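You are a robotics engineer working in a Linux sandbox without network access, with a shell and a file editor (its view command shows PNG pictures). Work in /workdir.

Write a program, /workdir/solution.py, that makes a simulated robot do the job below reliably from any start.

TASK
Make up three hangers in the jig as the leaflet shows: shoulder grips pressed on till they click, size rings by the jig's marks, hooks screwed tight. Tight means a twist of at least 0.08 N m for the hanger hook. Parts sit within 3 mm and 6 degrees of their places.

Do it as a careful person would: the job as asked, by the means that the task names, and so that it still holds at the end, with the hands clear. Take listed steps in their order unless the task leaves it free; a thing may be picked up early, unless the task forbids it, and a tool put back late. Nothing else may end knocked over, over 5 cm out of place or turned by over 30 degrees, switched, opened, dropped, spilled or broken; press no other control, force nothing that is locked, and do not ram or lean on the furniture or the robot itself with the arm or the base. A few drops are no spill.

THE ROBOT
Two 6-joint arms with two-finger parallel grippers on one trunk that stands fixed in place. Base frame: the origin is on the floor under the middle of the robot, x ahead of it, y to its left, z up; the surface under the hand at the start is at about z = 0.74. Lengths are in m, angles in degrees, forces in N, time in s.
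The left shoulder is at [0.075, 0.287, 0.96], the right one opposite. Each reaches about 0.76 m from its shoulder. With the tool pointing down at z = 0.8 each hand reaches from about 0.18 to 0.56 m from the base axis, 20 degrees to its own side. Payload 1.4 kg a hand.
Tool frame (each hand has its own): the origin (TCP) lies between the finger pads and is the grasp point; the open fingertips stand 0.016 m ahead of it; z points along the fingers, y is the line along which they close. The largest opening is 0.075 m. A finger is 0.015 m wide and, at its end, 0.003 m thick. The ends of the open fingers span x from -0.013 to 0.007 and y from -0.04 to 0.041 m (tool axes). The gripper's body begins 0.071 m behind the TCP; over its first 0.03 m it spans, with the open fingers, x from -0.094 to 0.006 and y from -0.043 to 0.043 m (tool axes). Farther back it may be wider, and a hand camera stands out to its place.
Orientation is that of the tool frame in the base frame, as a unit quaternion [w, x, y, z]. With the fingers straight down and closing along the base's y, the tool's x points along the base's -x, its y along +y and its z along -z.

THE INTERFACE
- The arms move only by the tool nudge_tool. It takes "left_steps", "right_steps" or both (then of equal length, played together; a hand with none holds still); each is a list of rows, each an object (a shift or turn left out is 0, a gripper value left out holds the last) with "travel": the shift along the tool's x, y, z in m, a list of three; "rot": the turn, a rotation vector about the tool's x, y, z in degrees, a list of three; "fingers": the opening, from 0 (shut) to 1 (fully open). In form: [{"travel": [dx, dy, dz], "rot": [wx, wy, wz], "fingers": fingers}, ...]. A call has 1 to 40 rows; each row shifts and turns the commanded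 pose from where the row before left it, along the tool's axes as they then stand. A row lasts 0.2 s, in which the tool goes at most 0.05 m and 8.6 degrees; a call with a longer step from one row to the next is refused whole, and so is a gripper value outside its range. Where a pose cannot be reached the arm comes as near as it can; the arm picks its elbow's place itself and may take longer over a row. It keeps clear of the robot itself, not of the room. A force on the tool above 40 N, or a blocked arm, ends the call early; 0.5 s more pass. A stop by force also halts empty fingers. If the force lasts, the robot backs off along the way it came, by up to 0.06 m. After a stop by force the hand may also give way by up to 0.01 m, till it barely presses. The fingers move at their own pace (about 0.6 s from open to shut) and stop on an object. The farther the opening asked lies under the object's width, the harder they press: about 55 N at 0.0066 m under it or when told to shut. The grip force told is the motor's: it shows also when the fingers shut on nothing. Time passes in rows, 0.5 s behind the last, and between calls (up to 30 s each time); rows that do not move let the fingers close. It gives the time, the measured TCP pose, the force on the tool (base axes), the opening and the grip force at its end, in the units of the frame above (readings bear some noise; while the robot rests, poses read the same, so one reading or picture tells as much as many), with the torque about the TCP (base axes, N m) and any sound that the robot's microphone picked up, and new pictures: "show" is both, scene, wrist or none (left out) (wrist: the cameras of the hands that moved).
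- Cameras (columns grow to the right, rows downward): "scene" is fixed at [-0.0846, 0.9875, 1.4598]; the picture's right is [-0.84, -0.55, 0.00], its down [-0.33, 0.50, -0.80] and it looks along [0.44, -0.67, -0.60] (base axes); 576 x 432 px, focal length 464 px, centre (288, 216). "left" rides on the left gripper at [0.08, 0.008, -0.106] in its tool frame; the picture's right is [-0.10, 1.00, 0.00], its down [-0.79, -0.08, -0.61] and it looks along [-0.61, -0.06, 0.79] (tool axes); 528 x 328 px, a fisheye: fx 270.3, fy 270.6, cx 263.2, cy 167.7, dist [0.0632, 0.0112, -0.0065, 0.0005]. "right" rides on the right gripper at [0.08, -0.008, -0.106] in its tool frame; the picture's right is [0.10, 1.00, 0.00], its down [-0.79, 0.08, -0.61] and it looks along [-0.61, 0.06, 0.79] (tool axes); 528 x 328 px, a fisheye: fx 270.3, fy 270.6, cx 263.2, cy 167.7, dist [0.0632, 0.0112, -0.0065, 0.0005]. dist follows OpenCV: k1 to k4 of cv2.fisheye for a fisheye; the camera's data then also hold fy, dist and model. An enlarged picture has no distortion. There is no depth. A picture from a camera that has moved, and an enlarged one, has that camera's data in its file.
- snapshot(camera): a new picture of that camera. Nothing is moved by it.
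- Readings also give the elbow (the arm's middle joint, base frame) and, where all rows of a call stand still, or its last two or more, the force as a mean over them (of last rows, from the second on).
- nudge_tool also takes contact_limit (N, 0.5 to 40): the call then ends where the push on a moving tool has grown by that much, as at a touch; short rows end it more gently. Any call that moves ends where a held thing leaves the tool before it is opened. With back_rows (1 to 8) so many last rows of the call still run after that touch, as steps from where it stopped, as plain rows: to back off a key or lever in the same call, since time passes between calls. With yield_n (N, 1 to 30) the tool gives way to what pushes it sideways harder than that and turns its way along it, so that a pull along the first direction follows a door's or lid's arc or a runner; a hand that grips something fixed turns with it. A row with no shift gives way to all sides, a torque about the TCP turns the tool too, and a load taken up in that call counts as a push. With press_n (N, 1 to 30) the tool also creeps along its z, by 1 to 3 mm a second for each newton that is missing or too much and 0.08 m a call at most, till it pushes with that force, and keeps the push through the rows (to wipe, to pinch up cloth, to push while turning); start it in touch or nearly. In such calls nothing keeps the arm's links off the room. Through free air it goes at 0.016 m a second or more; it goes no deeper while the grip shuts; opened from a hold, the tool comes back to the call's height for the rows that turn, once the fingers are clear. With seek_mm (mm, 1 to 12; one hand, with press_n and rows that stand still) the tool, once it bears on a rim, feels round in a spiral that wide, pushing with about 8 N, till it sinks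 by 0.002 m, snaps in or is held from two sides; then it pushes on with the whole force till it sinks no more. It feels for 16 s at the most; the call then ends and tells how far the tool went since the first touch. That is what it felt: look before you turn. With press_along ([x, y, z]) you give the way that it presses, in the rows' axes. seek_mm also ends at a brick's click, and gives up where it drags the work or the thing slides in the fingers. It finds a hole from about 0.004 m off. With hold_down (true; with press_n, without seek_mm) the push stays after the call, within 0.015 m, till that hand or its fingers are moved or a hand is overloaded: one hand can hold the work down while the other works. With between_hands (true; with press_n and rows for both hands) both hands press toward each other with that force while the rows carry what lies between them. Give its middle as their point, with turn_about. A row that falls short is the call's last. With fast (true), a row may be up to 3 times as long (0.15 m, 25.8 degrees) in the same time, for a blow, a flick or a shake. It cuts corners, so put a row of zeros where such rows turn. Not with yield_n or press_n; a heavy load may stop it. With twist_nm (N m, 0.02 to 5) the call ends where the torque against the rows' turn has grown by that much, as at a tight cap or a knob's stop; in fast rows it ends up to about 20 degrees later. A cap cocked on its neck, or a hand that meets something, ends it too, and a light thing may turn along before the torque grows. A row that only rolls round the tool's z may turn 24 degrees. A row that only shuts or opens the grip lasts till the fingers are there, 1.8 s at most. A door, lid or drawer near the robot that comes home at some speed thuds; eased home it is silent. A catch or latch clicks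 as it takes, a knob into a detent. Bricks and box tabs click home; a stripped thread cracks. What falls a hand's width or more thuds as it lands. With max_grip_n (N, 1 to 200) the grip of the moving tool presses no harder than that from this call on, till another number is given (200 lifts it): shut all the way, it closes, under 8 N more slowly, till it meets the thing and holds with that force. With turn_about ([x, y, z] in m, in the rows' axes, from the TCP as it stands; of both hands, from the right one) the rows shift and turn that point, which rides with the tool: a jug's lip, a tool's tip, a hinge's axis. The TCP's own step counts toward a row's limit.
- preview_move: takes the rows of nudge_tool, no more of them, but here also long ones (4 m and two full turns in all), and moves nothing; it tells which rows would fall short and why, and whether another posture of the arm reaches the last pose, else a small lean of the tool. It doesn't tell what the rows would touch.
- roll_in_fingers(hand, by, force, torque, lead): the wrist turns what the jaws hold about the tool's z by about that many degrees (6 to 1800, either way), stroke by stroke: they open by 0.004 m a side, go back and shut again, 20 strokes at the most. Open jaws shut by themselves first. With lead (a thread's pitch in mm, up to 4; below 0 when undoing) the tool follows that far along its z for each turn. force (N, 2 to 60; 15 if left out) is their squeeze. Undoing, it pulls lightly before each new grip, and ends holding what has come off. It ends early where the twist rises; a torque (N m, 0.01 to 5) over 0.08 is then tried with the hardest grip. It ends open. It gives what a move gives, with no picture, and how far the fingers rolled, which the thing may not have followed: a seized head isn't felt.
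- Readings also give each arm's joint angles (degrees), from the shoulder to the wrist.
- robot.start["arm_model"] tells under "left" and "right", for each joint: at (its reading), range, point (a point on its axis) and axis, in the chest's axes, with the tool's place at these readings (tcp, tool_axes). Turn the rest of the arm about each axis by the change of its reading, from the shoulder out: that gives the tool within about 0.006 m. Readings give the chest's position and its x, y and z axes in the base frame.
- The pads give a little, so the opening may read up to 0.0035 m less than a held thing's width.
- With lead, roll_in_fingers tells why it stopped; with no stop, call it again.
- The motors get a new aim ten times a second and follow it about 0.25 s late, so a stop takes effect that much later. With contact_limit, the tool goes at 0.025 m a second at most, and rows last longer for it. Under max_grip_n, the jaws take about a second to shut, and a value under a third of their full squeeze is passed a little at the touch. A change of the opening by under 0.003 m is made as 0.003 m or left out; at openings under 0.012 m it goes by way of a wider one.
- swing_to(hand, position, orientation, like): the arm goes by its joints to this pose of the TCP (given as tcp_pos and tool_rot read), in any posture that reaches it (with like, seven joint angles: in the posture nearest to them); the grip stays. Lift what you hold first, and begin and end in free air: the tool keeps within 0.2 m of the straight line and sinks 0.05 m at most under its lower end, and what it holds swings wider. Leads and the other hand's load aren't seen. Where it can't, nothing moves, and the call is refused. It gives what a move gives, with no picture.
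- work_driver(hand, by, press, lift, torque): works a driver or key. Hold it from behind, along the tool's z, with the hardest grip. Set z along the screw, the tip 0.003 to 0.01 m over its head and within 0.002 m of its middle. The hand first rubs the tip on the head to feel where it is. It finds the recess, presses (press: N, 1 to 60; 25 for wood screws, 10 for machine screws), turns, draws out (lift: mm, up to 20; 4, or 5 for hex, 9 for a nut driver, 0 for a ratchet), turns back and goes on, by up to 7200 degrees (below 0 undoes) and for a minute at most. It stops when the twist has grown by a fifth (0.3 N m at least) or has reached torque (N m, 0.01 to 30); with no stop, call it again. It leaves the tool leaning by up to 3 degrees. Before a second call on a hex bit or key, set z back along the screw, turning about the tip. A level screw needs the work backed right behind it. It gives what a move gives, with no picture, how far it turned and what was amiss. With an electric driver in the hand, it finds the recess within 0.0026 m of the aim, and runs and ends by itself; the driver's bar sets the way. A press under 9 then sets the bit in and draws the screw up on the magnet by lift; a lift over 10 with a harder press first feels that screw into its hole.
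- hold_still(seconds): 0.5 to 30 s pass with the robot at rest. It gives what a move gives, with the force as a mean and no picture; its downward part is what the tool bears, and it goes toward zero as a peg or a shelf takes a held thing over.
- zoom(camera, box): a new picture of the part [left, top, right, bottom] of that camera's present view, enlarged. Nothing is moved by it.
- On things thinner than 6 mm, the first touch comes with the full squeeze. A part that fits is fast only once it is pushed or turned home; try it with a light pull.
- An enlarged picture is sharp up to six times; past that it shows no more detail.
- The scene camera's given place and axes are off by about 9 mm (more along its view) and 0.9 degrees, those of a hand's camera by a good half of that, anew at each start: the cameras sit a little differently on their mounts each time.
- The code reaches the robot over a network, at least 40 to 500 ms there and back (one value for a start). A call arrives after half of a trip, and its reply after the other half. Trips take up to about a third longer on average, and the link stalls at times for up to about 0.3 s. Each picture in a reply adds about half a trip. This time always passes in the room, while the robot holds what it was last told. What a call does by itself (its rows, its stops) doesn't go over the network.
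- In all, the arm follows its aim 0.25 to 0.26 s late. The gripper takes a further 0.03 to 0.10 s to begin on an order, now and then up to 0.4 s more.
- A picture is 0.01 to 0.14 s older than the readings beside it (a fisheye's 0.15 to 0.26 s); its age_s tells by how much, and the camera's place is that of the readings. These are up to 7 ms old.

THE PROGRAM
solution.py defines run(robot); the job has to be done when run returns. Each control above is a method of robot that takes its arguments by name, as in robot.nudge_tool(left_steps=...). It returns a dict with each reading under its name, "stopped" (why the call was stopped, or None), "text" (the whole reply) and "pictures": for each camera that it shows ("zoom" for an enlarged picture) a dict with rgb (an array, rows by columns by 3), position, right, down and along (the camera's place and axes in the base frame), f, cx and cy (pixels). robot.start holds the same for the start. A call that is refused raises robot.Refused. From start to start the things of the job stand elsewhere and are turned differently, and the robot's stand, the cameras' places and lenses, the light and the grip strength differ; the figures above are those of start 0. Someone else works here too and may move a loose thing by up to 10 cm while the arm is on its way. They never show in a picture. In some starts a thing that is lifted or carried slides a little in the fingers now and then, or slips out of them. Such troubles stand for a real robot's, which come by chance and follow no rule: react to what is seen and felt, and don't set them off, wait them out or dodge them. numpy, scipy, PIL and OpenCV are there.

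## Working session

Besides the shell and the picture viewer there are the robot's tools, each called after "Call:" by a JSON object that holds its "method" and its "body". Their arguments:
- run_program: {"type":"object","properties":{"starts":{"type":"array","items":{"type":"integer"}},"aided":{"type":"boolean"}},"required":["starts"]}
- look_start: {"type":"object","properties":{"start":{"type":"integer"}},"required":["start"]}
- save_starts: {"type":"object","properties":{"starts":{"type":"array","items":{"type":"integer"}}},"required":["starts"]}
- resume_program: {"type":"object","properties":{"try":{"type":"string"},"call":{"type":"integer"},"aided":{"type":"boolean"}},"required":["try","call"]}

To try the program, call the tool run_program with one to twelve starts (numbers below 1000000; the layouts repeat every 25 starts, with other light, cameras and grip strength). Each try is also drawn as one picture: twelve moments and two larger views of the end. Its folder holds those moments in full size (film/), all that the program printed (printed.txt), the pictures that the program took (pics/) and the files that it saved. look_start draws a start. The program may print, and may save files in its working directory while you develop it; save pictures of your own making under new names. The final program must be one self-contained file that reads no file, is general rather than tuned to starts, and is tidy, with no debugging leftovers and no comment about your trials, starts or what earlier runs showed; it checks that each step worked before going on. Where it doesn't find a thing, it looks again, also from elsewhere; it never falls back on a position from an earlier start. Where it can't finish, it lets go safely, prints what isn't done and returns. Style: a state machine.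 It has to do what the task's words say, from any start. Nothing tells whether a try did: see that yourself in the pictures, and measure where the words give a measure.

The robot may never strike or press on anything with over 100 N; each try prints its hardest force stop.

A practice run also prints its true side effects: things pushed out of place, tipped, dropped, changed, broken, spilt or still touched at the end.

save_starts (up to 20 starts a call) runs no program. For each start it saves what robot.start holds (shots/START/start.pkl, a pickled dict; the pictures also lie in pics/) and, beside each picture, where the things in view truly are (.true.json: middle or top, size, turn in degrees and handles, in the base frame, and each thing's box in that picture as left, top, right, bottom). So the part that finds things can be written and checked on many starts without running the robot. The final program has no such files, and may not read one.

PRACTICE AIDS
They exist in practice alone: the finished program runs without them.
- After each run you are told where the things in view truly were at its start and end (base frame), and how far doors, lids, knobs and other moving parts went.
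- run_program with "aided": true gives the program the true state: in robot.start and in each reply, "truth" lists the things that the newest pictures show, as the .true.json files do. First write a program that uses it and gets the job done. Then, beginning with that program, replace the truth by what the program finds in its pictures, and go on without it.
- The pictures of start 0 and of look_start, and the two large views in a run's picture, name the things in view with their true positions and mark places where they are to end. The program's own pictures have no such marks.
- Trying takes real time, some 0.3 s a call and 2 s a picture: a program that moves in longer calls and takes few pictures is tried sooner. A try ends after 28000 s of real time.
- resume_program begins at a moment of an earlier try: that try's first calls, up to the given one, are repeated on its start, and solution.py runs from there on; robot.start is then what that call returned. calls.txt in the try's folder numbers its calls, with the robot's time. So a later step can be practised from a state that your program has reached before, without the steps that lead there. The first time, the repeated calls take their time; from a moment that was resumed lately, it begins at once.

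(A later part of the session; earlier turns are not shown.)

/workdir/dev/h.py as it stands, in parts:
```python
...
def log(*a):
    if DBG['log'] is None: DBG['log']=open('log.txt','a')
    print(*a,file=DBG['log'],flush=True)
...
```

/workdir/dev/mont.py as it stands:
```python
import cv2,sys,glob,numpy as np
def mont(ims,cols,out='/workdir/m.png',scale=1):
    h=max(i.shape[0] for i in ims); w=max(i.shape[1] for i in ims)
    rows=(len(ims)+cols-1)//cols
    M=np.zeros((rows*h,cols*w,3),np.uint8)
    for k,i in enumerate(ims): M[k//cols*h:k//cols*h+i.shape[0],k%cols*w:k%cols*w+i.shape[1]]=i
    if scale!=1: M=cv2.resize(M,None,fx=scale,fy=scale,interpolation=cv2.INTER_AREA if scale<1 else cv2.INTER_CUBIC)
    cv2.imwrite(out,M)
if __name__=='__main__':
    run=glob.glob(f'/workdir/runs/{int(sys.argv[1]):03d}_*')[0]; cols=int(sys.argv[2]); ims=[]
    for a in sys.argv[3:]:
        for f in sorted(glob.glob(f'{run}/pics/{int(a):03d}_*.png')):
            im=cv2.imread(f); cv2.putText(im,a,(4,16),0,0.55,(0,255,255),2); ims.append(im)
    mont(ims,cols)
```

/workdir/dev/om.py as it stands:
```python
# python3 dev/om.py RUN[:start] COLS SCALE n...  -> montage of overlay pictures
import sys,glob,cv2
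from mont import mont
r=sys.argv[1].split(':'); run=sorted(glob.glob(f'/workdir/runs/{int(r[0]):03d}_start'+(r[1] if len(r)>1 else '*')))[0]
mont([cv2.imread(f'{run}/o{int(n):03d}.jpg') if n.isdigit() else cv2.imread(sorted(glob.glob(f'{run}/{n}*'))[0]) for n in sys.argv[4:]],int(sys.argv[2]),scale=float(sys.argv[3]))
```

```bash
cd /workdir && cat src/h_planning.py; cat dev/h.py
```

```text
# ---------------------------------------------------------------- grasps

FINGER_TIP = np.array([(6.7, 0, 16), (-2.4, 0, 16), (-11.8, 0, 7.5), (-19.1, 0, -2.2), (7.3, 0, -12)]) * MM
PAD = np.array([-2, 0, 4]) * MM
HOVER, FINGER_ROOM = 34 * MM, 16 * MM
# A tool pose in the thing's frame, the width between the pads, and how unwelcome the grasp is
# for carrying the thing and for setting it in its place.
Grasp = collections.namedtuple('Grasp', 'pose width carrying setting')


def pinch(azimuth, tilt, tip_height, short=0.0):
    """A tool pose whose fingertips end at this height, with their pads about the z axis or short of it."""
    pose = aimed(0, tilt)
    pad = carry(pose, [1.5 * MM, 0, 11 * MM])
    return rz(azimuth) @ shift(-pad[0] - short, 0, tip_height - carry(pose, FINGER_TIP)[:, 2].min()) @ pose


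def stud_pinch(azimuth, tilt):
    """A grasp of a lying bar's stud, with the fingers just clear of the wood. In the bar's frame."""
    pose = pinch(azimuth, tilt, 1.2 * MM)
    tip = carry(pose, FINGER_TIP)
    low = np.vstack([np.linspace(a, b, 20) for a, b in itertools.combinations(tip, 2)])
    nearest = low[low[:, 2] < 13 * MM, 0].max()
    return inverse(BAR_LYING) @ shift(BAR_LYING[0, 3] - BAR_HEIGHT - 3.5 * MM - nearest) @ pose


def wood_pinch(y, z, slope, tilt):
    """A grasp across a lying bar at (y, z) in mm, leaning along the wood's slope. In the bar's frame."""
    middle = carry(BAR_LYING, np.array([0, y, z]) * MM)
    return inverse(BAR_LYING) @ shift(*middle[:2]) @ pinch(90 + slope, tilt, 2 * MM)


def side_pinch(shape, azimuth, tilt):
    """A grasp of a small part about its middle that serves when it has tumbled over."""
    return shift(*shape.middle) @ aimed(azimuth, tilt) @ shift(-1.5 * MM, 0, -13 * MM)


def lying_pinch(stance, angle, radius, turn, tilt):
    """A grasp of a lying hook with the very tips of the fingers, along the loop's radius that has this angle.

    About the loop's middle it spans the whole loop; out at the loop's radius it pinches the wire. In the hook's frame.
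    """
    along = ry(-angle)[:3, 0]
    middle = carry(stance, [0, 0, LOOP_HEIGHT] + along * radius)
    return inverse(stance) @ shift(*middle[:2]) @ pinch(heading(stance[:3, :3] @ along) + turn, tilt, 0.0)


def loop_span(azimuth, tilt, slope):
    """A grasp across a hook's whole loop, with the pads on a diameter that has this slope."""
    return shift(z=LOOP_HEIGHT) @ ry(-slope) @ aimed(azimuth, tilt) @ shift(*-PAD)


def loop_pinch(azimuth, tilt):
    """A grasp of a hook's wire from both faces of the loop, pointing at the loop's middle."""
    return shift(z=LOOP_HEIGHT) @ aimed(azimuth, tilt) @ shift(z=-LOOP_RADIUS) @ shift(*-PAD)


GRASPS = {
    'bar': [Grasp(stud_pinch(azimuth, tilt), 5 * MM, (tilt / 60) ** 2, ((tilt + 32) / 18) ** 2)
            for azimuth in (0, 180) for tilt in (-32, -26, -20, -10, 0, 15, 30)] +
           [Grasp(pinch(azimuth, tilt, BAR_HEIGHT + 4 * MM), 5 * MM, (tilt / 70) ** 2, 0.0)
            for azimuth in range(0, 360, 30) for tilt in (0, 15, 30, 45)] +
           [Grasp(wood_pinch(side * y, z, side * slope + turn, tilt), width * MM, (tilt / 60) ** 2 + y / 200, np.inf)
            for y, z, slope, width in ((45, 48.5, -23, 26), (105, 23, -23, 23.5), (155, 9.5, 0, 19))
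            for side in (-1, 1) for turn in (0, 180) for tilt in (0, 18, 36)],
    'grip': [Grasp(pinch(azimuth, tilt, tip * MM), width * MM, (tilt / 60) ** 2, (tilt / 60) ** 2)
             for azimuth, tip, width in ((0, 9.5, 32), (90, 5, 20.5), (180, 9.5, 32), (270, 5, 20.5))
             for tilt in range(-20, 59, 6)] +
            [Grasp(pinch(azimuth, tilt, 9.5 * MM, 7 * MM), 32 * MM, 1.0, 1.0)
             for azimuth in (0, 180) for tilt in (46, 49, 52, 55)] +
            [Grasp(side_pinch(GRIP, azimuth, tilt), width * MM, 1.0, 1.0)
             for azimuth, width in ((0, 32), (90, 20.5), (180, 32), (270, 20.5)) for tilt in range(60, 181, 30)],
    'ring': [Grasp(pinch(azimuth, tilt, 3 * MM), 19.5 * MM, (tilt / 60) ** 2, (tilt / 60) ** 2)
             for azimuth in range(0, 360, 20) for tilt in range(-18, 46, 9)] +
            [Grasp(side_pinch(RING, 0, tilt), 19.5 * MM, 1.0, 1.0) for tilt in (60, 75, 90, 105, 120)],
    'hook': [Grasp(loop_span(azimuth, tilt, slope), 47.5 * MM, (tilt / 90) ** 2, (tilt / 70) ** 2)
             for azimuth in (-90, 90) for tilt in range(-10, 61, 10) for slope in (0, 20, 40)] +
            [Grasp(loop_pinch(azimuth, tilt), 3.5 * MM, (tilt / 90) ** 2, (tilt / 70) ** 2 + 0.3)
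             for azimuth in (0, 180) for tilt in range(-10, 61, 10)] +
            [Grasp(lying_pinch(stance, angle, 0.0, turn, tilt), 47.5 * MM, 1.0, ((34 - abs(tilt)) / 15) ** 2)
             for stance in HOOK_LYING for turn in (-90, 90) for angle in (0, 25) for tilt in (-34, -27, -10, 10, 30)] +
            [Grasp(lying_pinch(stance, angle, LOOP_RADIUS, turn, tilt), 3.5 * MM, 1.5, np.inf)
             for stance in HOOK_LYING for turn in (-90, 90) for angle in range(60, 181, 30) for tilt in (0, 20, 40)],
}


def backed(tools, distance):
    """Tool poses drawn back as steeply upward as the pads allow."""
    closing, out = tools[..., :3, 1], np.array(tools)
    out[..., :3, 3] += unit([0, 0, 1] - closing[..., 2:] * closing) * distance
    return out


# ---------------------------------------------------------------- where parts go

# A pose for a part, the thing that it is set on there (None for the table), and how unwelcome it is to wait there.
Spot = collections.namedtuple('Spot', 'pose anchor cost')
# How a part is set on, in mm over its spot: each stage lines it up at one height, within a tolerance (mm, degrees),
# and lowers it to another. Then the heights at which it is let go and comes to rest, and how far the fingers open.
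Fitting = collections.namedtuple('Fitting', 'stages release rest room')
FITTINGS = {'bar': Fitting([(21, (1, 1, 1, 0.5, 1, 0.5), 13), (4, (4, 1, 1, 0.5, 2, 1), -2)], 0, 0, 16),
            'grip': Fitting([(8.6, (0.5, 0.5, 1, 1.5, 1.5, 1), 3)], 4.5, 1.5, 6),
            'ring': Fitting([(25, (0.25, 0.25, 1, 2, 2, 20), 13)], 13, 0, 16),
            'hook': Fitting([(11, (0.25, 0.25, 1, 1, 1, 10), 2)], 4, 4, 16)}
# How a part may wait on the table between two grasps, and how unwelcome that is.
STANCES = {'bar': [(BAR_LYING, 0.0), (UPRIGHT, 0.3)], 'grip': [(UPRIGHT, 0.0)], 'ring': [(UPRIGHT, 0.0)],
           'hook': [(UPRIGHT, 0.8)]}
REGRASP_COST, MOST_SPOTS = 1.0, 1500


def table_spots(cell, thing, stances, margin=16 * MM):
    """A sample of the spots on the table at which the thing is clear of all else."""
    low, size, step = np.array([-0.245, -0.62]), np.array([0.5, 1.26]), 4 * MM
    free = np.pad(np.ones((size / step).astype(int) - 2, np.uint8), 1)
    for shape, pose in cell.obstacles([thing]):
        for solid in shape.solids:
            cells = (carry(inverse(cell.jig.pose) @ pose, solid.corners)[:, :2] - low) / step
            cv2.fillConvexPoly(free, cv2.convexHull(cells[:, ::-1].round().astype(np.int32)), 0)
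    room = cv2.distanceTransform(free, cv2.DIST_L2, 3) * step
    places, choices = np.mgrid[-0.21:0.2:0.03, -0.57:0.58:0.03].reshape(2, -1).T, []
    for (stance, cost), turn in itertools.product(stances, range(0, 360, 15)):
        pose = rz(turn) @ stance
        cells = ((places[:, None] + carry(pose, thing.shape.points[::7])[:, :2] - low) / step).round().astype(int)
        cells = cells.clip(0, np.array(free.shape) - 1)
        choices += [(place, pose, cost + 0.3 * margin / least)
                    for place, least in zip(places, room[cells[..., 0], cells[..., 1]].min(1)) if least > margin]
    choices = [choices[k] for k in cell.random.permutation(len(choices))[:MOST_SPOTS]]
    return [Spot(cell.jig.pose @ shift(*place) @ pose, None, cost) for place, pose, cost in choices]


def waiting_spots(cell, thing):
    """Where a part can wait between two grasps: on the table, or a hook on a bare peg of the holder."""
    stances = STANCES[thing.kind]
    if not any(stance is thing.stance for stance, _ in stances):
        stances = stances + [(thing.stance, 0.0)]
    pegs = [Spot(raised(foot, PEG_HEIGHT - THREAD_DEPTH - HOLDER_HEIGHT) @ rz(turn), holder, 0.3)
            for holder in cell.of_kind('holder') for foot in peg_feet(holder) for turn in range(0, 360, 15)
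            if thing.kind == 'hook' and part_at(cell, 'hook', foot) in (None, thing)]
    return table_spots(cell, thing, stances) + pegs


def spots_as_held(cell, thing):
    """Spots on the table for a load just as it hangs in the fingers."""
    return table_spots(cell, thing, [(resting(thing.shape, thing.pose), 0.0)])


def tipping_spots(cell, thing):
    """Spots on the table at which a tumbled part, once let go, falls a quarter turn nearer to upright."""
    up = thing.pose[:3, 2]
    axis = unit(np.cross(up, [0, 0, 1])) if abs(up[2]) < 0.5 else thing.pose[:3, 1]
    return table_spots(cell, thing, [(resting(thing.shape, from_step(np.r_[0, 0, 0, axis * 73 * DEG]) @ thing.pose), 0.0)])


def release_pose(kind, spot):
    return raised(spot.pose, FITTINGS[kind].release * MM) if spot.anchor else spot.pose


# ---------------------------------------------------------------- choosing arm and grasp

Transfer = collections.namedtuple('Transfer', 'thing arm grasp spot final')
HAND_CORNERS = Solid(hand_shape(40).corners).corners


def tool_costs(arm, tools):
    """The strain of working at each of an array of tool poses; infinite where the table is in the way."""
    heights = tools[..., 2, :3] @ HAND_CORNERS.T + tools[..., 2, 3:]
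    heights -= np.where(HAND_CORNERS[:, 2] < -0.03, 6 * MM, -3 * MM)
    costs = np.maximum(*(strain(arm.model.rough_joints(backed(tools, height))) for height in (0, HOVER)))
    return np.where(heights.min(-1) > TABLE, costs, np.inf)


def hand_is_free(cell, arm, tool, gap, thing, margin=2.5 * MM):
    postures = [arm.model.joints(backed(tool, height)) for height in (2.5 * MM, HOVER)]
    return np.isfinite(postures).all() and all(cell.clearance(arm, q, gap, [thing], True) > margin for q in postures)


def cheapest_route(costs, carrying, waiting, goal_count):
    """The best chain of up to three (pose, grasp, pose) links from the first pose to one of the next `goal_count`."""
    at_pose, steps, best = np.r_[0.0, np.full(len(costs) - 1, np.inf)], [], (np.inf, [])
    for _ in range(3):
        taking = at_pose[:, None] + costs
        leaving = taking.min(0) + carrying + costs
        ending = leaving[1:1 + goal_count]
        steps.append((taking.argmin(0), leaving.argmin(1)))
        if ending.min() < best[0]:
            goal, grasp = np.unravel_index(ending.argmin(), ending.shape)
            links = [(steps[-1][0][grasp], grasp, goal + 1)]
            for origins, grasps in steps[-2::-1]:
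                grasp = grasps[links[0][0]]
                links.insert(0, (origins[grasp], grasp, links[0][0]))
            best = (ending.min(), links)
        at_pose = leaving.min(1) + waiting
    return best


def plan_route(cell, thing, goals, stops, failed):
    """The cost and the first transfer of the easiest way to bring a thing to one of the goals, by way of stops."""
    spots = [Spot(thing.pose, None, 0.0)] + goals + stops
    poses = np.array([release_pose(thing.kind, spot) for spot in spots])
    waiting = np.array([np.inf] * (1 + len(goals)) + [stop.cost + REGRASP_COST for stop in stops])
    choices = list(itertools.product(cell.arms, GRASPS[thing.kind]))
    carrying, setting = np.array([(grasp.carrying, grasp.setting) for _, grasp in choices]).T
    costs = np.stack([tool_costs(arm, poses @ grasp.pose) for arm, grasp in choices], 1)
    for old in failed:
        costs[0] += [old.thing is thing and old.arm is arm
                     and np.linalg.norm(step_between(old.grasp.pose, grasp.pose)[3:]) < 15 * DEG for arm, grasp in choices]
    costs += np.where([[spot.anchor is not None] for spot in spots], setting, 0)
    checked = set()
    for _ in range(400):
        cost, links = cheapest_route(costs, carrying, waiting, len(goals))
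        for at, choice in {(at, choice) for start, choice, end in links for at in (start, end)} - checked:
            checked.add((at, choice))
            arm, grasp = choices[choice]
            room = FITTINGS[thing.kind].room * MM if spots[at].anchor else FINGER_ROOM
            if not hand_is_free(cell, arm, poses[at] @ grasp.pose, grasp.width + room, thing):
                costs[at, choice] = np.inf
        if links and all(np.isfinite(costs[[start, end], choice]).all() for start, choice, end in links):
            return cost, Transfer(thing, *choices[links[0][1]], spots[links[0][2]], len(links) == 1)
        if not links:
            break
    return np.inf, None


def next_transfer(cell, things, goals, failed):
    """Which of these things to move next toward the goals, and how; grasps like those that failed cost more."""
    for regrasp, most in ((False, 1.6), (True, np.inf)):
        routes = [plan_route(cell, thing, goals, waiting_spots(cell, thing) if regrasp else [], failed)
                  for thing in things]
        cost, transfer = min(routes, key=lambda route: route[0])
        if cost < most:
            return transfer
    for thing in [thing for thing in things if thing.kind in ('grip', 'ring') and thing.stance is not UPRIGHT]:
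        _, transfer = plan_route(cell, thing, tipping_spots(cell, thing), spots_as_held(cell, thing), failed)
        if transfer:
            return transfer._replace(final=False)
    raise Trouble(f'no arm can bring a {things[0].kind} to its place')


def spot_for_load(cell, arm, spots):
    """The spot, of these, that suits the load best as it sits in the fingers; None if the arm can reach none."""
    thing = arm.load
    tools = np.array([release_pose(thing.kind, spot) for spot in spots]).reshape(-1, 4, 4) @ inverse(arm.hold)
    for k in cheapest(tool_costs(arm, tools) + [spot.cost for spot in spots], 100):
        if hand_is_free(cell, arm, raised(tools[k], 2 * MM), arm.gap, thing, 0.0):
            return spots[k]
    return None
# dev harness (never part of the final program)
import os,json,io,glob,traceback,re,resource
DBG={'n':0,'log':None,'t0':time.process_time(),'truth':None}
LAST=None; MESS=None; STOP=None; RESUME=None; VERBOSE=False
def log(*a):
    if DBG['log'] is None: DBG['log']=open('log.txt','a')
    print(*a,file=DBG['log'],flush=True)
def fmt(v,d=1): return ' '.join(f'{x:.{d}f}' for x in v)
def off(a,b): return fmt(step_between(a,b)/MM_DEG)
def tilt_of(T): return f'{angle_between(T[:3,2],[0,0,-1]):.0f}'
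class Stop(BaseException): pass
def PEEK(tag,a): pass
def NOTE(tag,*a):
    PEEK(tag,a)
    if tag=='call':
        arm,r=a
        if VERBOSE: log('   c',arm.robot.n,arm.hand[0],'aim',fmt(arm.aim),'| lag',fmt(arm.aim-np.delete(r[arm.hand+'_joint angles'],2)),'| F',fmt(r[arm.hand+'_force']),'|',[l for l in r['text'].split('\n') if not l.startswith(('clock','left','right','chest'))])
        if r.get('heard'): log('  HEARD',r['heard'],'call',arm.robot.n)
        odd=[l for l in r['text'].split('\n') if not l.startswith(('clock','left_','right_','chest')) and 'joints allow' not in l]
        key=re.sub(r'[-\d.]+','#',' '.join(odd)); DBG[key]=DBG.get(key,0)+1
        if (DBG[key]<=1 and odd and odd!=['']) or (DBG[key]<12 and re.search('short|clear|slip|left the|not ',key)): log('  TEXT',arm.robot.n,' '.join(odd)[:300],'| q',fmt(arm.q,0))
        if r['stopped']: log('  STOPPED',r['stopped'],'call',arm.robot.n,'F',fmt(r[arm.hand+'_force']))
    elif tag=='fit':
        arm,thing,views,fit=a; ns=[]
        for view in views:
            DBG['n']+=1; n=DBG['n']; ns.append(n)
            im=view.rgb[:,:,::-1].copy()
            P=carry(fit.pose,thing.shape.outline(carry(inverse(fit.pose),view.pose[:3,3]))[0]); P=P[unhidden(view,P,())]
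            uv=np.round(view.project(P)).astype(int); im[uv[:,1],uv[:,0]]=(0,255,0) if fit.good else (0,0,255)
            cv2.putText(im,f'{n} {thing.kind} {fit.support:.2f} {fit.share:.2f}',(4,16),0,.55,(0,255,255),2); cv2.imwrite(f'o{n:03d}.jpg',im,[1,92])
        d=step_between(thing.pose,fit.pose); d=np.r_[thing.pose[:3,:3]@d[:3],thing.pose[:3,:3]@d[3:]]/MM_DEG
        log(f'  o{",".join(map(str,ns))} c{arm.robot.n} {arm.hand[0]} {thing.kind}{"*" if thing is arm.load else ""} {fit.support:.2f}/{fit.count}/{fit.share:.2f}/{fit.surprise:.0f}{"" if fit.good else " BAD"} | {fmt(d)}')
    elif tag=='state':
        job,state=a; DBG['job']=job; robot=job.cell.robot; extra=''
        if state is State.PICK:
            t=job.transfer; extra=f'{t.thing.kind} at {fmt(t.thing.pose[:2,3],3)} {t.arm.hand} w{t.grasp.width/MM:.0f} {"final" if t.final else "relay"} tilt {tilt_of(t.thing.pose@t.grasp.pose)}>{tilt_of(t.spot.pose@t.grasp.pose)}'
        log(f'{state.name} call {robot.n} cpu {time.process_time()-DBG["t0"]:.0f} [{job.place}] {extra}')
        if state in(State.CHOOSE,State.FASTEN,State.DELIVER): save(job,state,f'ck{robot.n}.pkl')
        if STOP and eval(STOP): raise Stop
        if MESS and state is State.CHOOSE and job.marks and 'messed' not in DBG and job.place and job.place.kind=='bar' and job.place.slot==2 and eval(MESS):
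            DBG['messed']=1; mess(job)
    elif tag=='crept': pass
    elif tag=='nudge':
        if VERBOSE: log('   want',fmt(a[2],2),'| got',fmt(a[0].q-a[1],2),'| stick',fmt(a[0].stickiness.ravel(),1))
    elif tag=='gripped': log('  gap',round(a[0].gap/MM,1),'off',fmt(a[2]/MM_DEG),'q',fmt(a[0].q,0))
    elif tag=='miss': log('  miss',fmt(a[0].landing_miss(a[1],a[2]),2),'q',fmt(a[0].q,0))
    elif tag=='lined': log('  lined',a[0],fmt(a[1],2))
    elif tag=='depth': log('  depth',off(a[1],a[0].pose))
    elif tag=='press': log('  press',a[1],f'{abs(a[2]).max():.1f}',fmt(a[3]/MM),a[0].heard)
    elif tag=='turned': log(f'  turned {a[1]:.0f} gap {a[0].gap/MM:.1f} lag',fmt(a[0].aim-a[0].q))
    elif tag=='marks': log('  marks',{c:(len(p),round(np.median(p)/MM) if p else None) for c,p in a[0].items()})
    else: log(' ',tag,*a)
def mess(job):
    cell=job.cell; gone=[]
    def tip(thing,axis):
        goals=table_spots(cell,thing,[(resting(thing.shape,from_step(np.r_[0,0,0,axis*73*DEG])@thing.pose),0.0)],0.03)
        c,t=plan_route(cell,thing,goals,[],[])
        log('MESS tip',thing.kind,c)
        if not t: return
        take(cell,t.arm,thing,t.grasp); put_down(cell,t.arm,spot_for_load(cell,t.arm,goals))
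        log('MESS now',fmt(thing.pose[2,:3]),fmt(thing.middle,3))
    def drop(thing):
        goals=[s._replace(pose=raised(s.pose,0.02)) for s in table_spots(cell,thing,[(rx(20),0.0)],0.07)]
        c,t=plan_route(cell,thing,goals,[],[])
        log('MESS drop',thing.kind,c)
        if not t: return
        take(cell,t.arm,thing,t.grasp); cell.travel(t.arm,t.arm.joints(t.spot.pose@inverse(t.arm.hold))); let_go(t.arm); log('MESS at',fmt(thing.middle,3))
    grips=cell.of_kind('grip'); ring=cell.of_kind('ring')[0]; hook=cell.of_kind('hook')[1]
    for f,thing in [(lambda g:tip(g,g.pose[:3,1]),grips[0]),(lambda g:(tip(g,g.pose[:3,1]),tip(g,g.pose[:3,1])),grips[1]),(lambda g:tip(g,g.pose[:3,0]),grips[2]),(lambda g:tip(g,g.pose[:3,1]),ring),(drop,hook)]:
        try: f(thing)
        except Trouble as e: log('MESS trouble',e); job.recover()
        gone.append(thing)
    for thing in gone: job.forget(thing)
    log('MESS done')
def shared(robot): return {'robot':robot,**{k:v.shape for k,v in KINDS.items()},**{k:v for k,v in globals().items() if isinstance(v,type) and k[0].isupper() and k not in('Rotation','ConvexHull')}}
def save(job,state,name):
    ids={id(v):k for k,v in shared(job.cell.robot).items()}
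    class P(pickle.Pickler):
        def persistent_id(s,o):
            if id(o) in ids: return ids[id(o)]
            if isinstance(o,View): return 'lens:'+[a.hand for a in job.cell.arms if a.lens is o][0]
        def reducer_override(s,o):
            if isinstance(o,(Transfer,Grasp,Spot)): return type(o),tuple(o)
            return NotImplemented
    with open(name,'wb') as f: P(f).dump((job,state.name,job.cell.robot.n))
    if not os.path.exists('lens.pkl'): pickle.dump({a.hand:vars(a.lens) for a in job.cell.arms},open('lens.pkl','wb'))
def load(robot,path):
    sh=shared(robot); lenses=pickle.load(open(os.path.dirname(path)+'/lens.pkl','rb'))
    class U(pickle.Unpickler):
        def persistent_load(s,k):
            if k.startswith('lens:'): v=View.__new__(View); vars(v).update(lenses[k[5:]]); return v
            return sh[k]
    return U(open(path,'rb')).load()
class Counting:
    def __init__(s,robot,n=0): s.r,s.n,s.start,s.Refused=robot,n,robot.start,robot.Refused
    def __getattr__(s,name):
        def call(**k):
            if LAST and s.n>=LAST: raise Stop
            out=getattr(s.r,name)(**k); s.n+=1; return out
        return call
_print=print
def print(*a,**k):
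    key='P'+str(a[0]); DBG[key]=DBG.get(key,0)+1
    if 'file' in k: _print(*a,**k)
    elif DBG[key]==1: _print(' '.join(map(str,a))[:900 if 'Traceback' in key else 70])
    if 'file' not in k: log('!!',*a)
def run(robot):
    robot=Counting(robot)
    if robot.start['clock']>1:
        job,name,robot.n=load(robot,RESUME); state=State[name]
    else: job,state=Job(robot),State.WAKE
    try: job.work(state)
    except Stop: pass
    except Exception: print(traceback.format_exc()[-900:])
    pickle.dump([(t.kind,t.colour,t.pose) for t in [job.cell.jig]+job.cell.things if t],open('things.pkl','wb'))
    print('calls',robot.n,'cpu',round(time.process_time()-DBG['t0']),'done',sum(p.done for p in job.places),'MB',resource.getrusage(0).ru_maxrss//1024)
```

```bash
cd /workdir && cat > dev/lg.sh <<'EOF'
#!/bin/bash
# usage: lg.sh RUN START  -> state lines + troubles
grep -nE '^(PICK|FASTEN|RECOVER|GIVE_UP|INSPECT|SURVEY|!!)|STOPPED' /workdir/runs/$1_start$2/log.txt | cut -c1-150
EOF
chmod +x dev/lg.sh; dev/lg.sh 036 13 | tail -22; echo; L=$(grep -n 'not to be seen' runs/036_start13/log.txt | head -1 | cut -d: -f1); sed -n "$((L-42)),$((L+4))p" runs/036_start13/log.txt | cut -c1-150
```

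```text
1399:!! SURVEY: not all are found: hook
1400:RECOVER call 2376 cpu 527 [the hook of the near hanger] 
1402:SURVEY call 2381 cpu 527 [the hook of the near hanger] 
1489:!! SURVEY: not all are found: hook
1490:RECOVER call 2518 cpu 571 [the hook of the near hanger] 
1492:SURVEY call 2523 cpu 571 [the hook of the near hanger] 
1585:!! SURVEY: not all are found: hook
1586:RECOVER call 2661 cpu 620 [the hook of the near hanger] 
1588:SURVEY call 2666 cpu 620 [the hook of the near hanger] 
1688:!! SURVEY: not all are found: hook
1689:RECOVER call 2804 cpu 677 [the hook of the near hanger] 
1691:SURVEY call 2809 cpu 677 [the hook of the near hanger] 
1778:!! SURVEY: not all are found: hook
1779:RECOVER call 2946 cpu 730 [the hook of the near hanger] 
1781:SURVEY call 2951 cpu 730 [the hook of the near hanger] 
1879:!! SURVEY: not all are found: hook
1880:RECOVER call 3091 cpu 787 [the hook of the near hanger] 
1882:SURVEY call 3096 cpu 787 [the hook of the near hanger] 
1955:!! SURVEY: not all are found: hook
1956:GIVE_UP call 3233 cpu 831 [the hook of the near hanger] 
1958:!! Not done: the hook of the near hanger
1959:!! calls 3240 cpu 831 done 14 MB 149

  turned 92 gap 3.5 lag 0.8 -1.6 1.2 -0.7 1.9 -1.3
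  turned 69 gap 3.8 lag 0.9 -1.6 1.4 -0.1 2.0 -1.4
  turned 46 gap 4.1 lag 1.0 -1.7 1.2 0.8 2.0 -2.1
  turned 23 gap 8.1 lag 0.8 -1.5 1.1 0.4 1.6 -2.5
  o615 c1602 l jig 0.83/697/0.86/11 | -0.2 2.6 -0.1 0.2 0.0 -0.1
  o616 c1603 l bar 0.83/211/0.89/7 | -1.0 -1.6 -0.2 -0.1 1.2 0.3
  o617 c1603 l hook 0.89/246/0.97/1 | 0.1 0.0 -0.3 -0.5 0.7 6.6
  depth 0.1 0.0 0.7 0.2 1.1 108.1
CHOOSE call 1603 cpu 294 [the hook of the near hanger] 
PICK call 1603 cpu 294 [the hook of the near hanger] hook at 0.639 -0.217 right w48 final tilt 61>61
  o618 c1609 r hook 0.78/262/0.89/1 | -3.4 -0.9 0.4 -0.3 -0.9 0.2
  o619 c1612 r hook 0.80/245/0.90/0 | 0.6 1.1 0.2 -0.1 -0.3 -0.3
  o620 c1615 r hook 0.79/248/0.89/1 | 1.5 0.1 0.1 0.2 0.0 0.0
  gap 43.5 off -0.6 0.2 0.0 -0.4 -0.6 0.0 q 20 57 77 2 137 -13
  o621 c1625 r hook* 0.84/214/0.99/3 | -0.8 1.8 0.1 0.2 0.5 0.4
DELIVER call 1625 cpu 297 [the hook of the near hanger] 
  o622 c1628 r jig 0.92/602/0.50/1 | -0.8 0.1 0.4 0.0 0.0 -0.1
  o623 c1629 r hook* 0.84/211/0.96/0 | -0.7 0.6 -0.1 0.4 0.2 0.3
  o624 c1632 r jig 0.93/555/0.52/1 | 0.3 -0.1 0.0 0.0 -0.0 -0.0
  o625 c1633 r hook* 0.82/211/0.95/0 | -0.3 0.0 -0.0 0.0 0.3 -0.4
  o626 c1636 l jig 0.78/700/0.89/2 | -1.2 -0.7 0.1 -0.0 0.1 -0.0
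  o627 c1637 r bar 0.93/76/0.39/2 | 0.7 0.0 -0.2 0.0 0.1 -0.0
  o628 c1638 l bar 0.88/246/0.78/12 | 1.2 0.6 0.7 0.1 0.4 -0.1
  o629,630 c1638 r hook* 0.79/398/0.97/1 | -0.8 -1.1 -0.1 0.8 0.6 -1.5
  miss 3.67 4.91 0.00 0.33 -1.71 1.76 q 52 49 66 5 81 -55
  lined 4 0.22 -0.25 0.00 -0.05 0.25 -0.15
  o631 c1643 r bar 0.94/88/0.61/2 | 1.0 -0.1 0.1 0.0 -0.2 -0.0
  o632 c1644 l bar 0.88/256/0.80/20 | 1.2 0.7 1.0 0.2 0.7 -0.1
  o633,634 c1644 r hook* 0.81/360/0.98/0 | -0.5 -0.5 0.2 -0.5 0.3 0.6
  miss 0.59 0.16 0.00 0.42 -0.37 -0.77 q 52 49 66 4 80 -57
  lined 1 -0.19 0.14 0.00 0.57 0.05 -1.01
  o635 c1646 r bar 0.97/107/0.66/1 | 0.5 0.0 -0.1 0.0 -0.1 -0.1
  o636 c1647 l bar 0.87/257/0.82/23 | 1.2 0.8 1.1 0.2 0.7 -0.2
  o637,638 c1647 r hook* 0.80/357/0.98/0 | -0.3 0.2 0.0 -0.0 0.3 -0.1
  miss -0.08 0.13 0.00 0.59 -0.10 -0.94 q 52 49 66 4 80 -57
  o639 c1650 r bar 1.00/47/0.97/1 | 0.2 0.2 -0.4 -0.0 0.3 0.2
  o640 c1651 l bar 0.86/225/0.98/26 | 1.3 1.0 1.3 0.1 1.1 -0.1
  o641,642 c1651 r hook* 0.54/346/0.59/13 BAD | -0.8 -3.1 -5.3 -1.4 2.7 -2.2
  depth -1.0 -1.9 -2.4 -1.6 0.8 0.9
  o643 c1655 r bar 0.81/92/0.79/2 | -1.1 0.7 -0.1 0.0 0.3 -0.1
  o644 c1656 l bar 0.85/226/0.98/28 | 1.2 0.9 1.5 0.1 1.1 -0.2
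  o645,646 c1656 r hook 0.22/454/0.19/10 BAD | -2.2 1.2 -4.9 2.1 -0.3 0.8
!! DELIVER: the hook is not to be seen at its spot
RECOVER call 1656 cpu 318 [the hook of the near hanger] 
CHOOSE call 1664 cpu 318 [the hook of the near hanger] 
SURVEY call 1664 cpu 318 [the hook of the near hanger] 
  o647 c1669 r holder 0.97/354/0.89/4 | -2.5 2.4 -1.2 -0.2 -0.4 -0.7
```

```bash
cd /workdir && python3 dev/om.py 036:13 3 0.9 637 641 645 638 642 646
```

```text
(no output)
```

View /workdir/m.png

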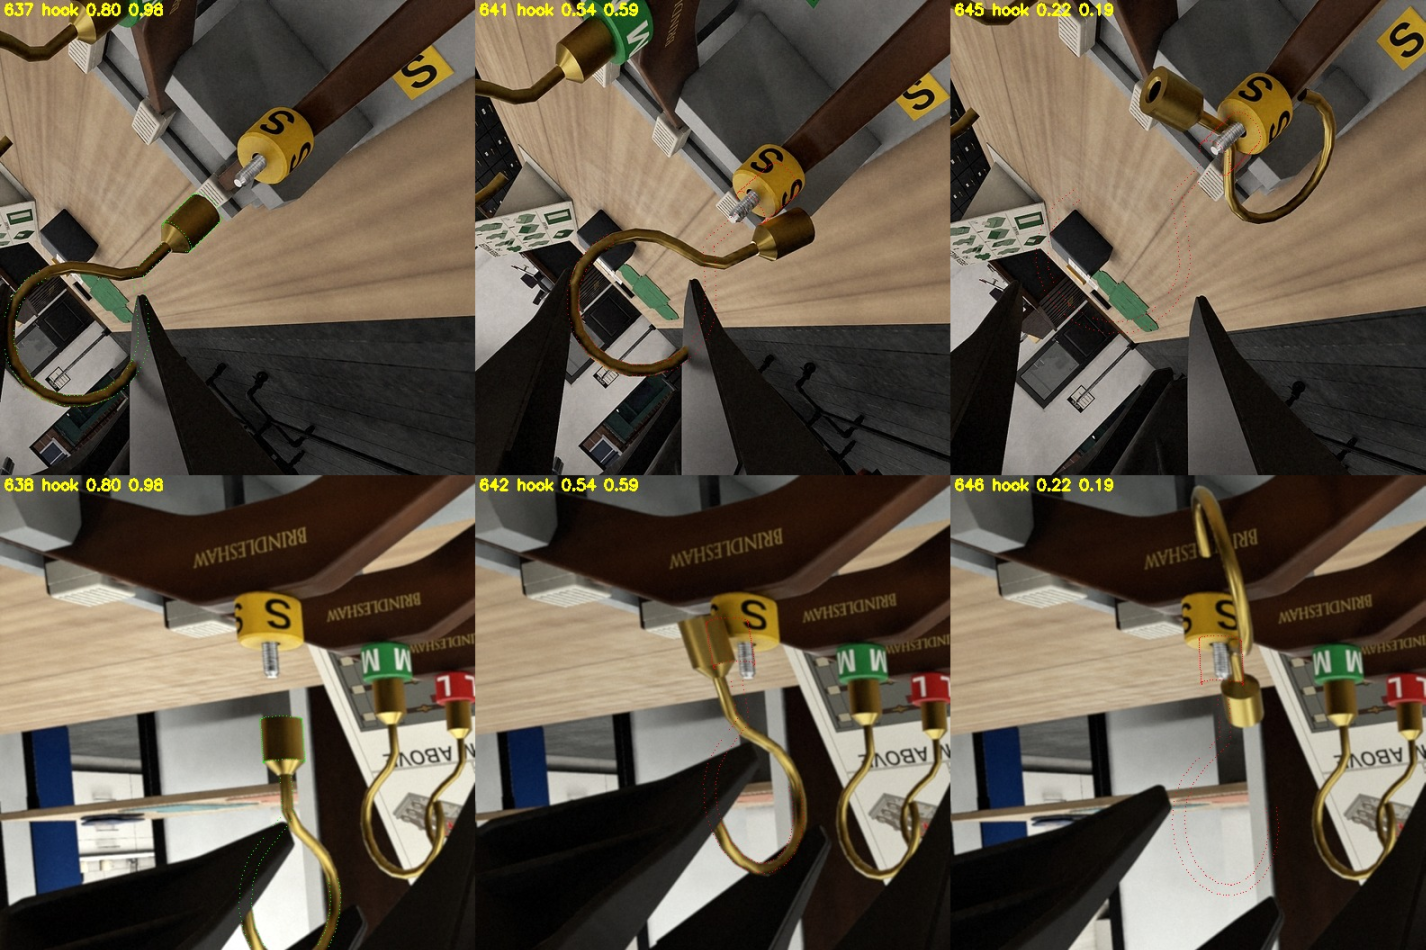

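```bash
cd /workdir && cat dev/om.py; cat src/b_vision.py
```

```text
# python3 dev/om.py RUN[:start] COLS SCALE n...  -> montage of overlay pictures
import sys,glob,cv2
from mont import mont
r=sys.argv[1].split(':'); run=sorted(glob.glob(f'/workdir/runs/{int(r[0]):03d}_start'+(r[1] if len(r)>1 else '*')))[0]
mont([cv2.imread(f'{run}/o{int(n):03d}.jpg') if n.isdigit() else cv2.imread(sorted(glob.glob(f'{run}/{n}*'))[0]) for n in sys.argv[4:]],int(sys.argv[2]),scale=float(sys.argv[3]))
# ---------------------------------------------------------------- pictures

# Tests on the logarithms of red, green and blue, each taken against that of the bare table.
COLOURS = {'pale': lambda r, g, b: (b - r > 0.11) & (abs(r - g) < 0.35) & (g > -0.9),
           'brown': lambda r, g, b: (r - g > 0.08) & (r - g < 0.65) & (g < -0.35) & (b - g > -0.45),
           'brass': lambda r, g, b: (b - g < -0.13) & (r - g > -0.3) & (r - g < 0.45),
           'yellow': lambda r, g, b: (b - g < -0.35) & (abs(r - g) < 0.3) & (g > -0.9),
           'green': lambda r, g, b: r - g < -0.45,
           'red': lambda r, g, b: r - g > 0.65}


class View:
    """One picture with its lens; `pose` is where the camera is taken to be, `tone` how the table looks to it."""

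    def __init__(self, picture, tone=np.zeros(3)):
        self.rgb, self.tone = picture['rgb'], tone
        self.smooth = cv2.GaussianBlur(self.rgb.astype(np.float32), (0, 0), 0.8)
        u, _, v = np.linalg.svd(np.array([picture[k] for k in ('right', 'down', 'along')], float).T)
        self.pose = shift(*picture['position'])
        self.pose[:3, :3] = u @ v
        self.focal = np.array([picture['f'], picture.get('fy', picture['f'])])
        self.centre = np.array([picture['cx'], picture['cy']]) - 0.5
        self.dist = np.array(picture['dist']) if picture.get('model') == 'fisheye' else None

    def _stretch(self, theta):
        t2, k = theta * theta, self.dist
        return 1 + t2 * (k[0] + t2 * (k[1] + t2 * (k[2] + t2 * k[3])))

    def pixels(self, points):
        """Pixels of points given in the camera's frame."""
        if self.dist is None:
            return points[..., :2] / np.maximum(points[..., 2:], 1e-4) * self.focal + self.centre
        radius = np.hypot(points[..., 0], points[..., 1]) + 1e-12
        theta = np.minimum(np.arctan2(radius, points[..., 2]), 1.6)
        return points[..., :2] * (theta * self._stretch(theta) / radius)[..., None] * self.focal + self.centre

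    def project(self, points):
        return self.pixels(carry(inverse(self.pose), points))

    def rays(self, pixels):
        flat = (np.asarray(pixels, float) - self.centre) / self.focal
        if self.dist is None:
            local = np.concatenate([flat, np.ones_like(flat[..., :1])], -1)
        else:
            radius = np.linalg.norm(flat, axis=-1, keepdims=True) + 1e-12
            theta = radius
            for _ in range(6):
                theta = radius / self._stretch(theta)
            local = np.concatenate([flat * np.sin(theta) / radius, np.cos(theta)], -1)
        return unit(local) @ self.pose[:3, :3].T

    def on_level(self, pixels, z):
        rays = self.rays(pixels)
        return self.pose[:3, 3] + rays * (z - self.pose[2, 3]) / np.minimum(rays[..., 2:], -1e-3)

    def inside(self, pixels, margin=2):
        size = np.array(self.rgb.shape[1::-1])
        return ((pixels >= margin) & (pixels <= size - 1 - margin)).all(-1)

    def sample(self, pixels, image=None):
        """Interpolated values at pixels of shape (n, m, 2)."""
        pixels = pixels.astype(np.float32)
        return cv2.remap(self.smooth if image is None else image, pixels[..., 0], pixels[..., 1],
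                         cv2.INTER_LINEAR, borderMode=cv2.BORDER_REPLICATE)

    def shows(self, colour, pixels):
        """Which pixels, of shape (n, m, 2), have this colour."""
        return COLOURS[colour](*np.moveaxis(np.log(self.sample(pixels) + 6) - self.tone, 2, 0))


# ---------------------------------------------------------------- shapes

class Solid:
    """A convex body, as far as it hides things."""

    def __init__(self, corners):
        hull = ConvexHull(corners)
        self.corners, self.planes = hull.points[hull.vertices], np.unique(hull.equations.round(6), axis=0)
        self.middle = (self.corners.min(0) + self.corners.max(0)) / 2
        self.radius = np.linalg.norm(self.corners - self.middle, axis=1).max()

    def hides(self, eye, points, margin):
        """Which points lie behind the body, grown by the margin, as seen from the eye."""
        back = eye - points
        along = np.clip(((self.middle - points) * back).sum(1) / (back * back).sum(1), 0, 1)
        near = np.linalg.norm(points + along[:, None] * back - self.middle, axis=1) < self.radius + abs(margin)
        out = np.zeros(len(points), bool)
        if near.any():
            height = points[near] @ self.planes[:, :3].T + self.planes[:, 3] - margin
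            rate = back[near] @ self.planes[:, :3].T
            rate[rate == 0] = 1e-12
            enter = np.where(rate < 0, -height / rate, 0).max(1)
            leave = np.where(rate > 0, -height / rate, 1).min(1)
            out[near] = np.maximum(enter, 0) < np.minimum(leave, 1)
        return out

    def distance(self, points):
        """A lower bound of each point's distance from the body; negative inside."""
        return (points @ self.planes[:, :3].T + self.planes[:, 3]).max(-1)


def extrude(outline, axis, low, high):
    """Corners (m) of an outline (mm) drawn out along an axis."""
    outline = np.array(outline, float)
    return np.vstack([np.insert(outline, axis, end, 1) for end in (low, high)]) * MM


def rectangle(a0, a1, b0, b1):
    return [(a0, b0), (a1, b0), (a1, b1), (a0, b1)]


def block(x0, x1, y0, y1, z0, z1):
    return extrude(rectangle(x0, x1, y0, y1), 2, z0, z1)


def rounded(corners, radius):
    """Corners of a body grown all round by a radius (mm)."""
    return (corners[:, None] + np.vstack([np.eye(3), -np.eye(3)]) * radius * MM).reshape(-1, 3)


def prism_edges(corners, radius=0.0):
    n = len(corners) // 2
    pairs = [(i + k, (i + 1) % n + k) for k in (0, n) for i in range(n)] + [(i, i + n) for i in range(n)]
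    return [(corners[a], corners[b], radius * MM) for a, b in pairs]


def disc(radius, sides=24):
    turns = np.arange(sides) * 2 * np.pi / sides
    return radius * np.c_[np.cos(turns), np.sin(turns)]


def path_edges(points, radius=0.0):
    """Edges along a path (mm). With a radius they are round rods, which show their two flanks."""
    points = np.array(points, float) * MM
    return [(a, b, radius * MM) for a, b in zip(points[:-1], points[1:])]


def rim(radius, z):
    points = np.insert(disc(radius, 36), 2, z, 1)
    return path_edges(np.vstack([points, points[:1]]))


class Shape:
    """A thing's solids and the edges that it shows in a picture."""

    def __init__(self, solids, edges=(), spacing=2 * MM):
        self.solids = [Solid(corners) for corners in solids]
        self.corners = np.vstack([solid.corners for solid in self.solids])
        self.core = np.vstack([0.7 * solid.corners + 0.3 * solid.middle for solid in self.solids])
        rows = [np.zeros((0, 7))]
        for a, b, radius in edges:
            count = max(1, int(round(np.linalg.norm(b - a) / spacing)))
            points = a + (b - a) * ((np.arange(count) + 0.5) / count)[:, None]
            rows += [np.c_[points, np.tile([*unit(b - a), flank], (count, 1))] for flank in {radius, -radius}]
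        rows = np.vstack(rows)
        self.points, self.tangents, self.flanks = rows[:, :3], rows[:, 3:6], rows[:, 6:]
        both = np.vstack([self.corners, self.points])
        self.low, self.high = both.min(0), both.max(0)
        self.middle, self.radius = (self.low + self.high) / 2, np.linalg.norm(self.high - self.low) / 2

    def distance(self, points, most):
        """A lower bound of the least distance of these points from the solids, capped at `most`."""
        near = points[((points > self.low - most) & (points < self.high + most)).all(1)]
        return min([most] + [solid.distance(near).min() for solid in self.solids if len(near)])

    def hides(self, eye, points, margin):
        out = np.zeros(len(points), bool)
        for solid in self.solids:
            out |= solid.hides(eye, points, margin)
        return out

    def edge_points(self, eye):
        return self.points + self.flanks * unit(np.cross(self.tangents, eye - self.points))

    def outline(self, eye):
        """Edge points and their directions that an eye (in the thing's frame) sees."""
        points = self.edge_points(eye)
        seen = ~self.hides(eye, points, -0.15 * MM)
        return points[seen], self.tangents[seen]


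def separation(shape, pose, other, other_pose, most):
    """How far apart two placed shapes are, capped at `most`."""
    between = inverse(other_pose) @ pose
    if np.linalg.norm(carry(between, shape.middle) - other.middle) > shape.radius + other.radius + most:
        return most
    return min(other.distance(carry(between, shape.points), most),
               shape.distance(carry(inverse(between), other.points), most))


def unhidden(view, points, screens, margin=0.7 * MM):
    """Which points are in the picture and not behind a screen, that is a (shape, pose)."""
    seen = view.inside(view.project(points), 4)
    for shape, pose in screens:
        back = inverse(pose)
        seen[seen] = ~shape.hides(carry(back, view.pose[:3, 3]), carry(back, points[seen]), margin)
    return seen


# ---------------------------------------------------------------- fitting shapes to pictures

MODEL_ERROR, INDEPENDENT_EDGES, FEWEST_EDGES, FULL_SUPPORT = 0.12 * MM, 24, 30, 0.79


class Trace:
    """The edges of a picture that lie near a shape's outline."""

    def __init__(self, view, shape, pose, screens, reach, most=700):
        self.view, self.to_camera = view, inverse(view.pose)
        points, tangents = shape.outline(carry(inverse(pose), view.pose[:3, 3]))
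        seen = np.flatnonzero(unhidden(view, carry(pose, points), screens))
        if len(seen) > most:
            seen = seen[np.linspace(0, len(seen) - 1, most).astype(int)]
        points, tangents = points[seen], tangents[seen]
        pixels = view.project(carry(pose, points))
        along = view.project(carry(pose, points + tangents * 1e-5)) - pixels
        length = np.linalg.norm(along, axis=1)
        keep = length > 0.25 * np.median(length) if len(length) else np.zeros(0, bool)
        self.points, self.pixels, along = points[keep], pixels[keep], unit(along[keep])
        self.normals = np.c_[-along[:, 1], along[:, 0]]
        self.offsets = self.strength = np.zeros((len(self.points), 1))
        if len(self.points):
            self._find_edges(along, reach)

    def _find_edges(self, along, reach):
        steps = np.arange(-reach - 1.5, reach + 1.6, 0.5)
        line = self.pixels[:, None] + steps[:, None] * self.normals[:, None]
        strands = [self.view.sample(line + k * along[:, None]) for k in (-1.5, 0, 1.5)]
        profile = sum(strands) / 3
        across = np.linalg.norm(profile[:, 2:] - profile[:, :-2], axis=2)
        lengthwise = np.linalg.norm(strands[2] - strands[0], axis=2)[:, 2:-2] / 3
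        before, here, after = across[:, :-2], across[:, 1:-1], across[:, 2:]
        peak = (here >= before) & (here > after) & (lengthwise < 0.6 * here)
        contrast = here / (0.5 * profile[:, 2:-2].mean(2) + 40)
        strength = np.where(peak, np.clip((contrast - 0.02) / 0.07, 0, 1), 0)
        offsets = steps[2:-2] + 0.25 * (after - before) / np.maximum(2 * here - before - after, 1e-3)
        best = np.argsort(-strength + 1e-3 * abs(steps[2:-2]), axis=1)[:, :6]
        self.offsets, self.strength = np.take_along_axis(offsets, best, 1), np.take_along_axis(strength, best, 1)

    def pull(self, pose, width):
        """Per point: how far the edge lies off (px), a weight, and the change per step of the pose."""
        placed = self.to_camera @ pose
        local = carry(placed, self.points)
        pixels = self.view.pixels(local)
        gaps = self.offsets - ((pixels - self.pixels) * self.normals).sum(1)[:, None]
        likely = self.strength * np.exp(-0.5 * (gaps / width) ** 2)
        total = likely.sum(1) + 1e-9
        slope = np.stack([((self.view.pixels(local + 1e-6 * axis) - pixels) * self.normals).sum(1) * 1e6
                          for axis in placed[:3, :3].T], 1)
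        return (likely * gaps).sum(1) / total, total / (total + 0.25), np.c_[slope, np.cross(self.points, slope)]


class Fit:
    """A shape's pose fitted to pictures, from a guess whose doubt is given per axis of the shape (m, rad)."""

    def __init__(self, shape, views, guess, doubt, screens=(), reaches=(8, 4, 2), start=None, most=700):
        doubt = np.asarray(doubt, float)
        prior = np.diag(doubt ** -2.0) if doubt.ndim == 1 else np.linalg.inv(doubt)
        self.pose = guess if start is None else start
        self.information, self.support, self.count = np.zeros((6, 6)), 0.0, 0
        for reach in reaches:
            traces = [Trace(view, shape, self.pose, screens, reach, most) for view in views]
            self.count = sum(len(trace.points) for trace in traces)
            if self.count < 8:
                self.support = 0.0
                break
            for width in np.geomspace(reach / 2, max(reach / 5, 0.6), 4):
                gaps, weights, slopes = map(np.concatenate, zip(*(t.pull(self.pose, width) for t in traces)))
                noise = max(width / 2, 0.4) ** 2 + (MODEL_ERROR * np.linalg.norm(slopes[:, :3], axis=1)) ** 2
                weights = weights / (noise * max(1.0, weights.sum() / (INDEPENDENT_EDGES * len(views))))
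                self.information = slopes.T @ (slopes * weights[:, None])
                pull = slopes.T @ (weights * gaps) - prior @ step_between(guess, self.pose)
                self.pose = self.pose @ from_step(np.linalg.solve(self.information + prior, pull))
            self.support = np.concatenate([t.pull(self.pose, 0.9)[1] for t in traces]).mean() / 0.8
        self.covariance, moved = np.linalg.inv(self.information + prior), step_between(guess, self.pose)
        self.surprise = moved @ prior @ moved


def best_shifts(view, shape, pose, screens, reach, count=3):
    """Shifts (px) of a shape's outline within the reach that lay it best on the picture's edges."""
    trace = Trace(view, shape, pose, screens, 1, 400)
    if len(trace.points) < 8:
        return []
    light = 0.5 * view.smooth.mean(2) + 40
    gx, gy = (cv2.Sobel(view.smooth, cv2.CV_32F, a, b, scale=1 / 8) for a, b in ((1, 0), (0, 1)))
    bins = np.round(np.arctan2(trace.normals[:, 1], trace.normals[:, 0]) * 8 / np.pi).astype(int) % 8
    score = np.zeros((2 * reach + 1, 2 * reach + 1), np.float32)
    for k in np.unique(bins):
        c, s = np.float32(np.cos(k * np.pi / 8)), np.float32(np.sin(k * np.pi / 8))
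        edge = np.linalg.norm(c * gx + s * gy, axis=2) - 1.5 * np.linalg.norm(c * gy - s * gx, axis=2)
        edge = cv2.dilate(np.clip((edge / light - 0.02) / 0.08, 0, 1), np.ones((3, 3)))
        edge = np.pad(cv2.GaussianBlur(edge, (0, 0), 1.2), reach, constant_values=edge.mean())
        for u, v in np.round(trace.pixels[bins == k]).astype(int):
            score += edge[v:v + 2 * reach + 1, u:u + 2 * reach + 1]
    rows, cols = np.nonzero(score == cv2.dilate(score, np.ones((9, 9))))
    order = np.argsort(-score[rows, cols])[:count]
    return [(trace.pixels.mean(0), np.array([cols[i], rows[i]]) - reach) for i in order]


def colour_share(views, thing, pose, screens):
    """How much of a thing at this pose, as far as it is in sight, has the thing's colour."""
    points, hits = carry(pose, thing.shape.core), [[False]]
    for view in views:
        pixels = view.project(points[unhidden(view, points, screens)])
        hits += [view.shows(thing.colour, pixels[None])[0]] if len(pixels) else []
    return np.concatenate(hits).mean()


def shifted_starts(view, shape, pose, doubt, screens):
    """Poses, swung about the eye from this one, whose outlines lie best on the picture's edges."""
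    eye = shift(*view.pose[:3, 3])
    distance = np.linalg.norm(carry(pose, shape.middle) - eye[:3, 3])
    reach = int(np.clip(3 * np.sqrt(doubt.diagonal()[:3].max()) * view.focal[0] / distance, 8, 150))
    turns = [np.cross(view.rays(middle), view.rays(middle + offset))
             for middle, offset in best_shifts(view, shape, pose, screens, reach)]
    return [eye @ from_step(np.r_[0, 0, 0, turn]) @ inverse(eye) @ pose for turn in turns]


def search_fit(thing, views, guess, doubt, screens, starts=(), rounds=5):
    """The best Fit for a guess that may be many pixels off; the doubt is a covariance.

    Till a fit is beyond doubt, the search begins anew, in turn near the guess and near the best fit so far.
    """
    fits = [Fit(thing.shape, views, guess, doubt, screens, start=start) for start in (guess, *starts)]
    trial, random = guess, np.random.default_rng(0)
    for attempt in range(rounds):
        for view in views:
            for start in shifted_starts(view, thing.shape, trial, doubt, screens):
                fit = Fit(thing.shape, [view], guess, doubt, screens, (10, 6, 4, 2), start)
                fits.append(Fit(thing.shape, views, guess, doubt, screens, start=fit.pose) if views[1:] else fit)
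        most = max(fit.count for fit in fits) + 1
        for fit in fits:
            fit.share = colour_share(views, thing, fit.pose, screens)
            fit.score = fit.support * np.sqrt(fit.count / most) + 0.3 * fit.share - 0.006 * fit.surprise
        fits = [max(fits, key=lambda fit: fit.score)]
        if fits[0].support > FULL_SUPPORT or most <= FEWEST_EDGES:
            break
        trial = (guess, fits[0].pose)[attempt % 2] @ from_step(random.multivariate_normal(np.zeros(6), doubt / 2))
    best = fits[0]
    best.good = best.count >= FEWEST_EDGES and best.support > max(thing.least_support, 0.72 - 0.5 * best.share)
    return best
```

```bash
cd /workdir && python3 - <<'EOF'
import cv2,numpy as np
d='runs/036_start13/'
def crop(n,c,h=60): 
    im=cv2.imread(d+f'o{n}.jpg'); x,y=c
    return cv2.resize(im[y-h:y+h,x-h:x+h],None,fx=5,fy=5,interpolation=cv2.INTER_CUBIC)
cv2.imwrite('m.png',np.vstack([np.hstack([crop(635,(270,205)),crop(637,(245,225))]),np.hstack([crop(636,(300,200)),crop(638,(305,250))])]))
EOF
```

```text
(no output)
```

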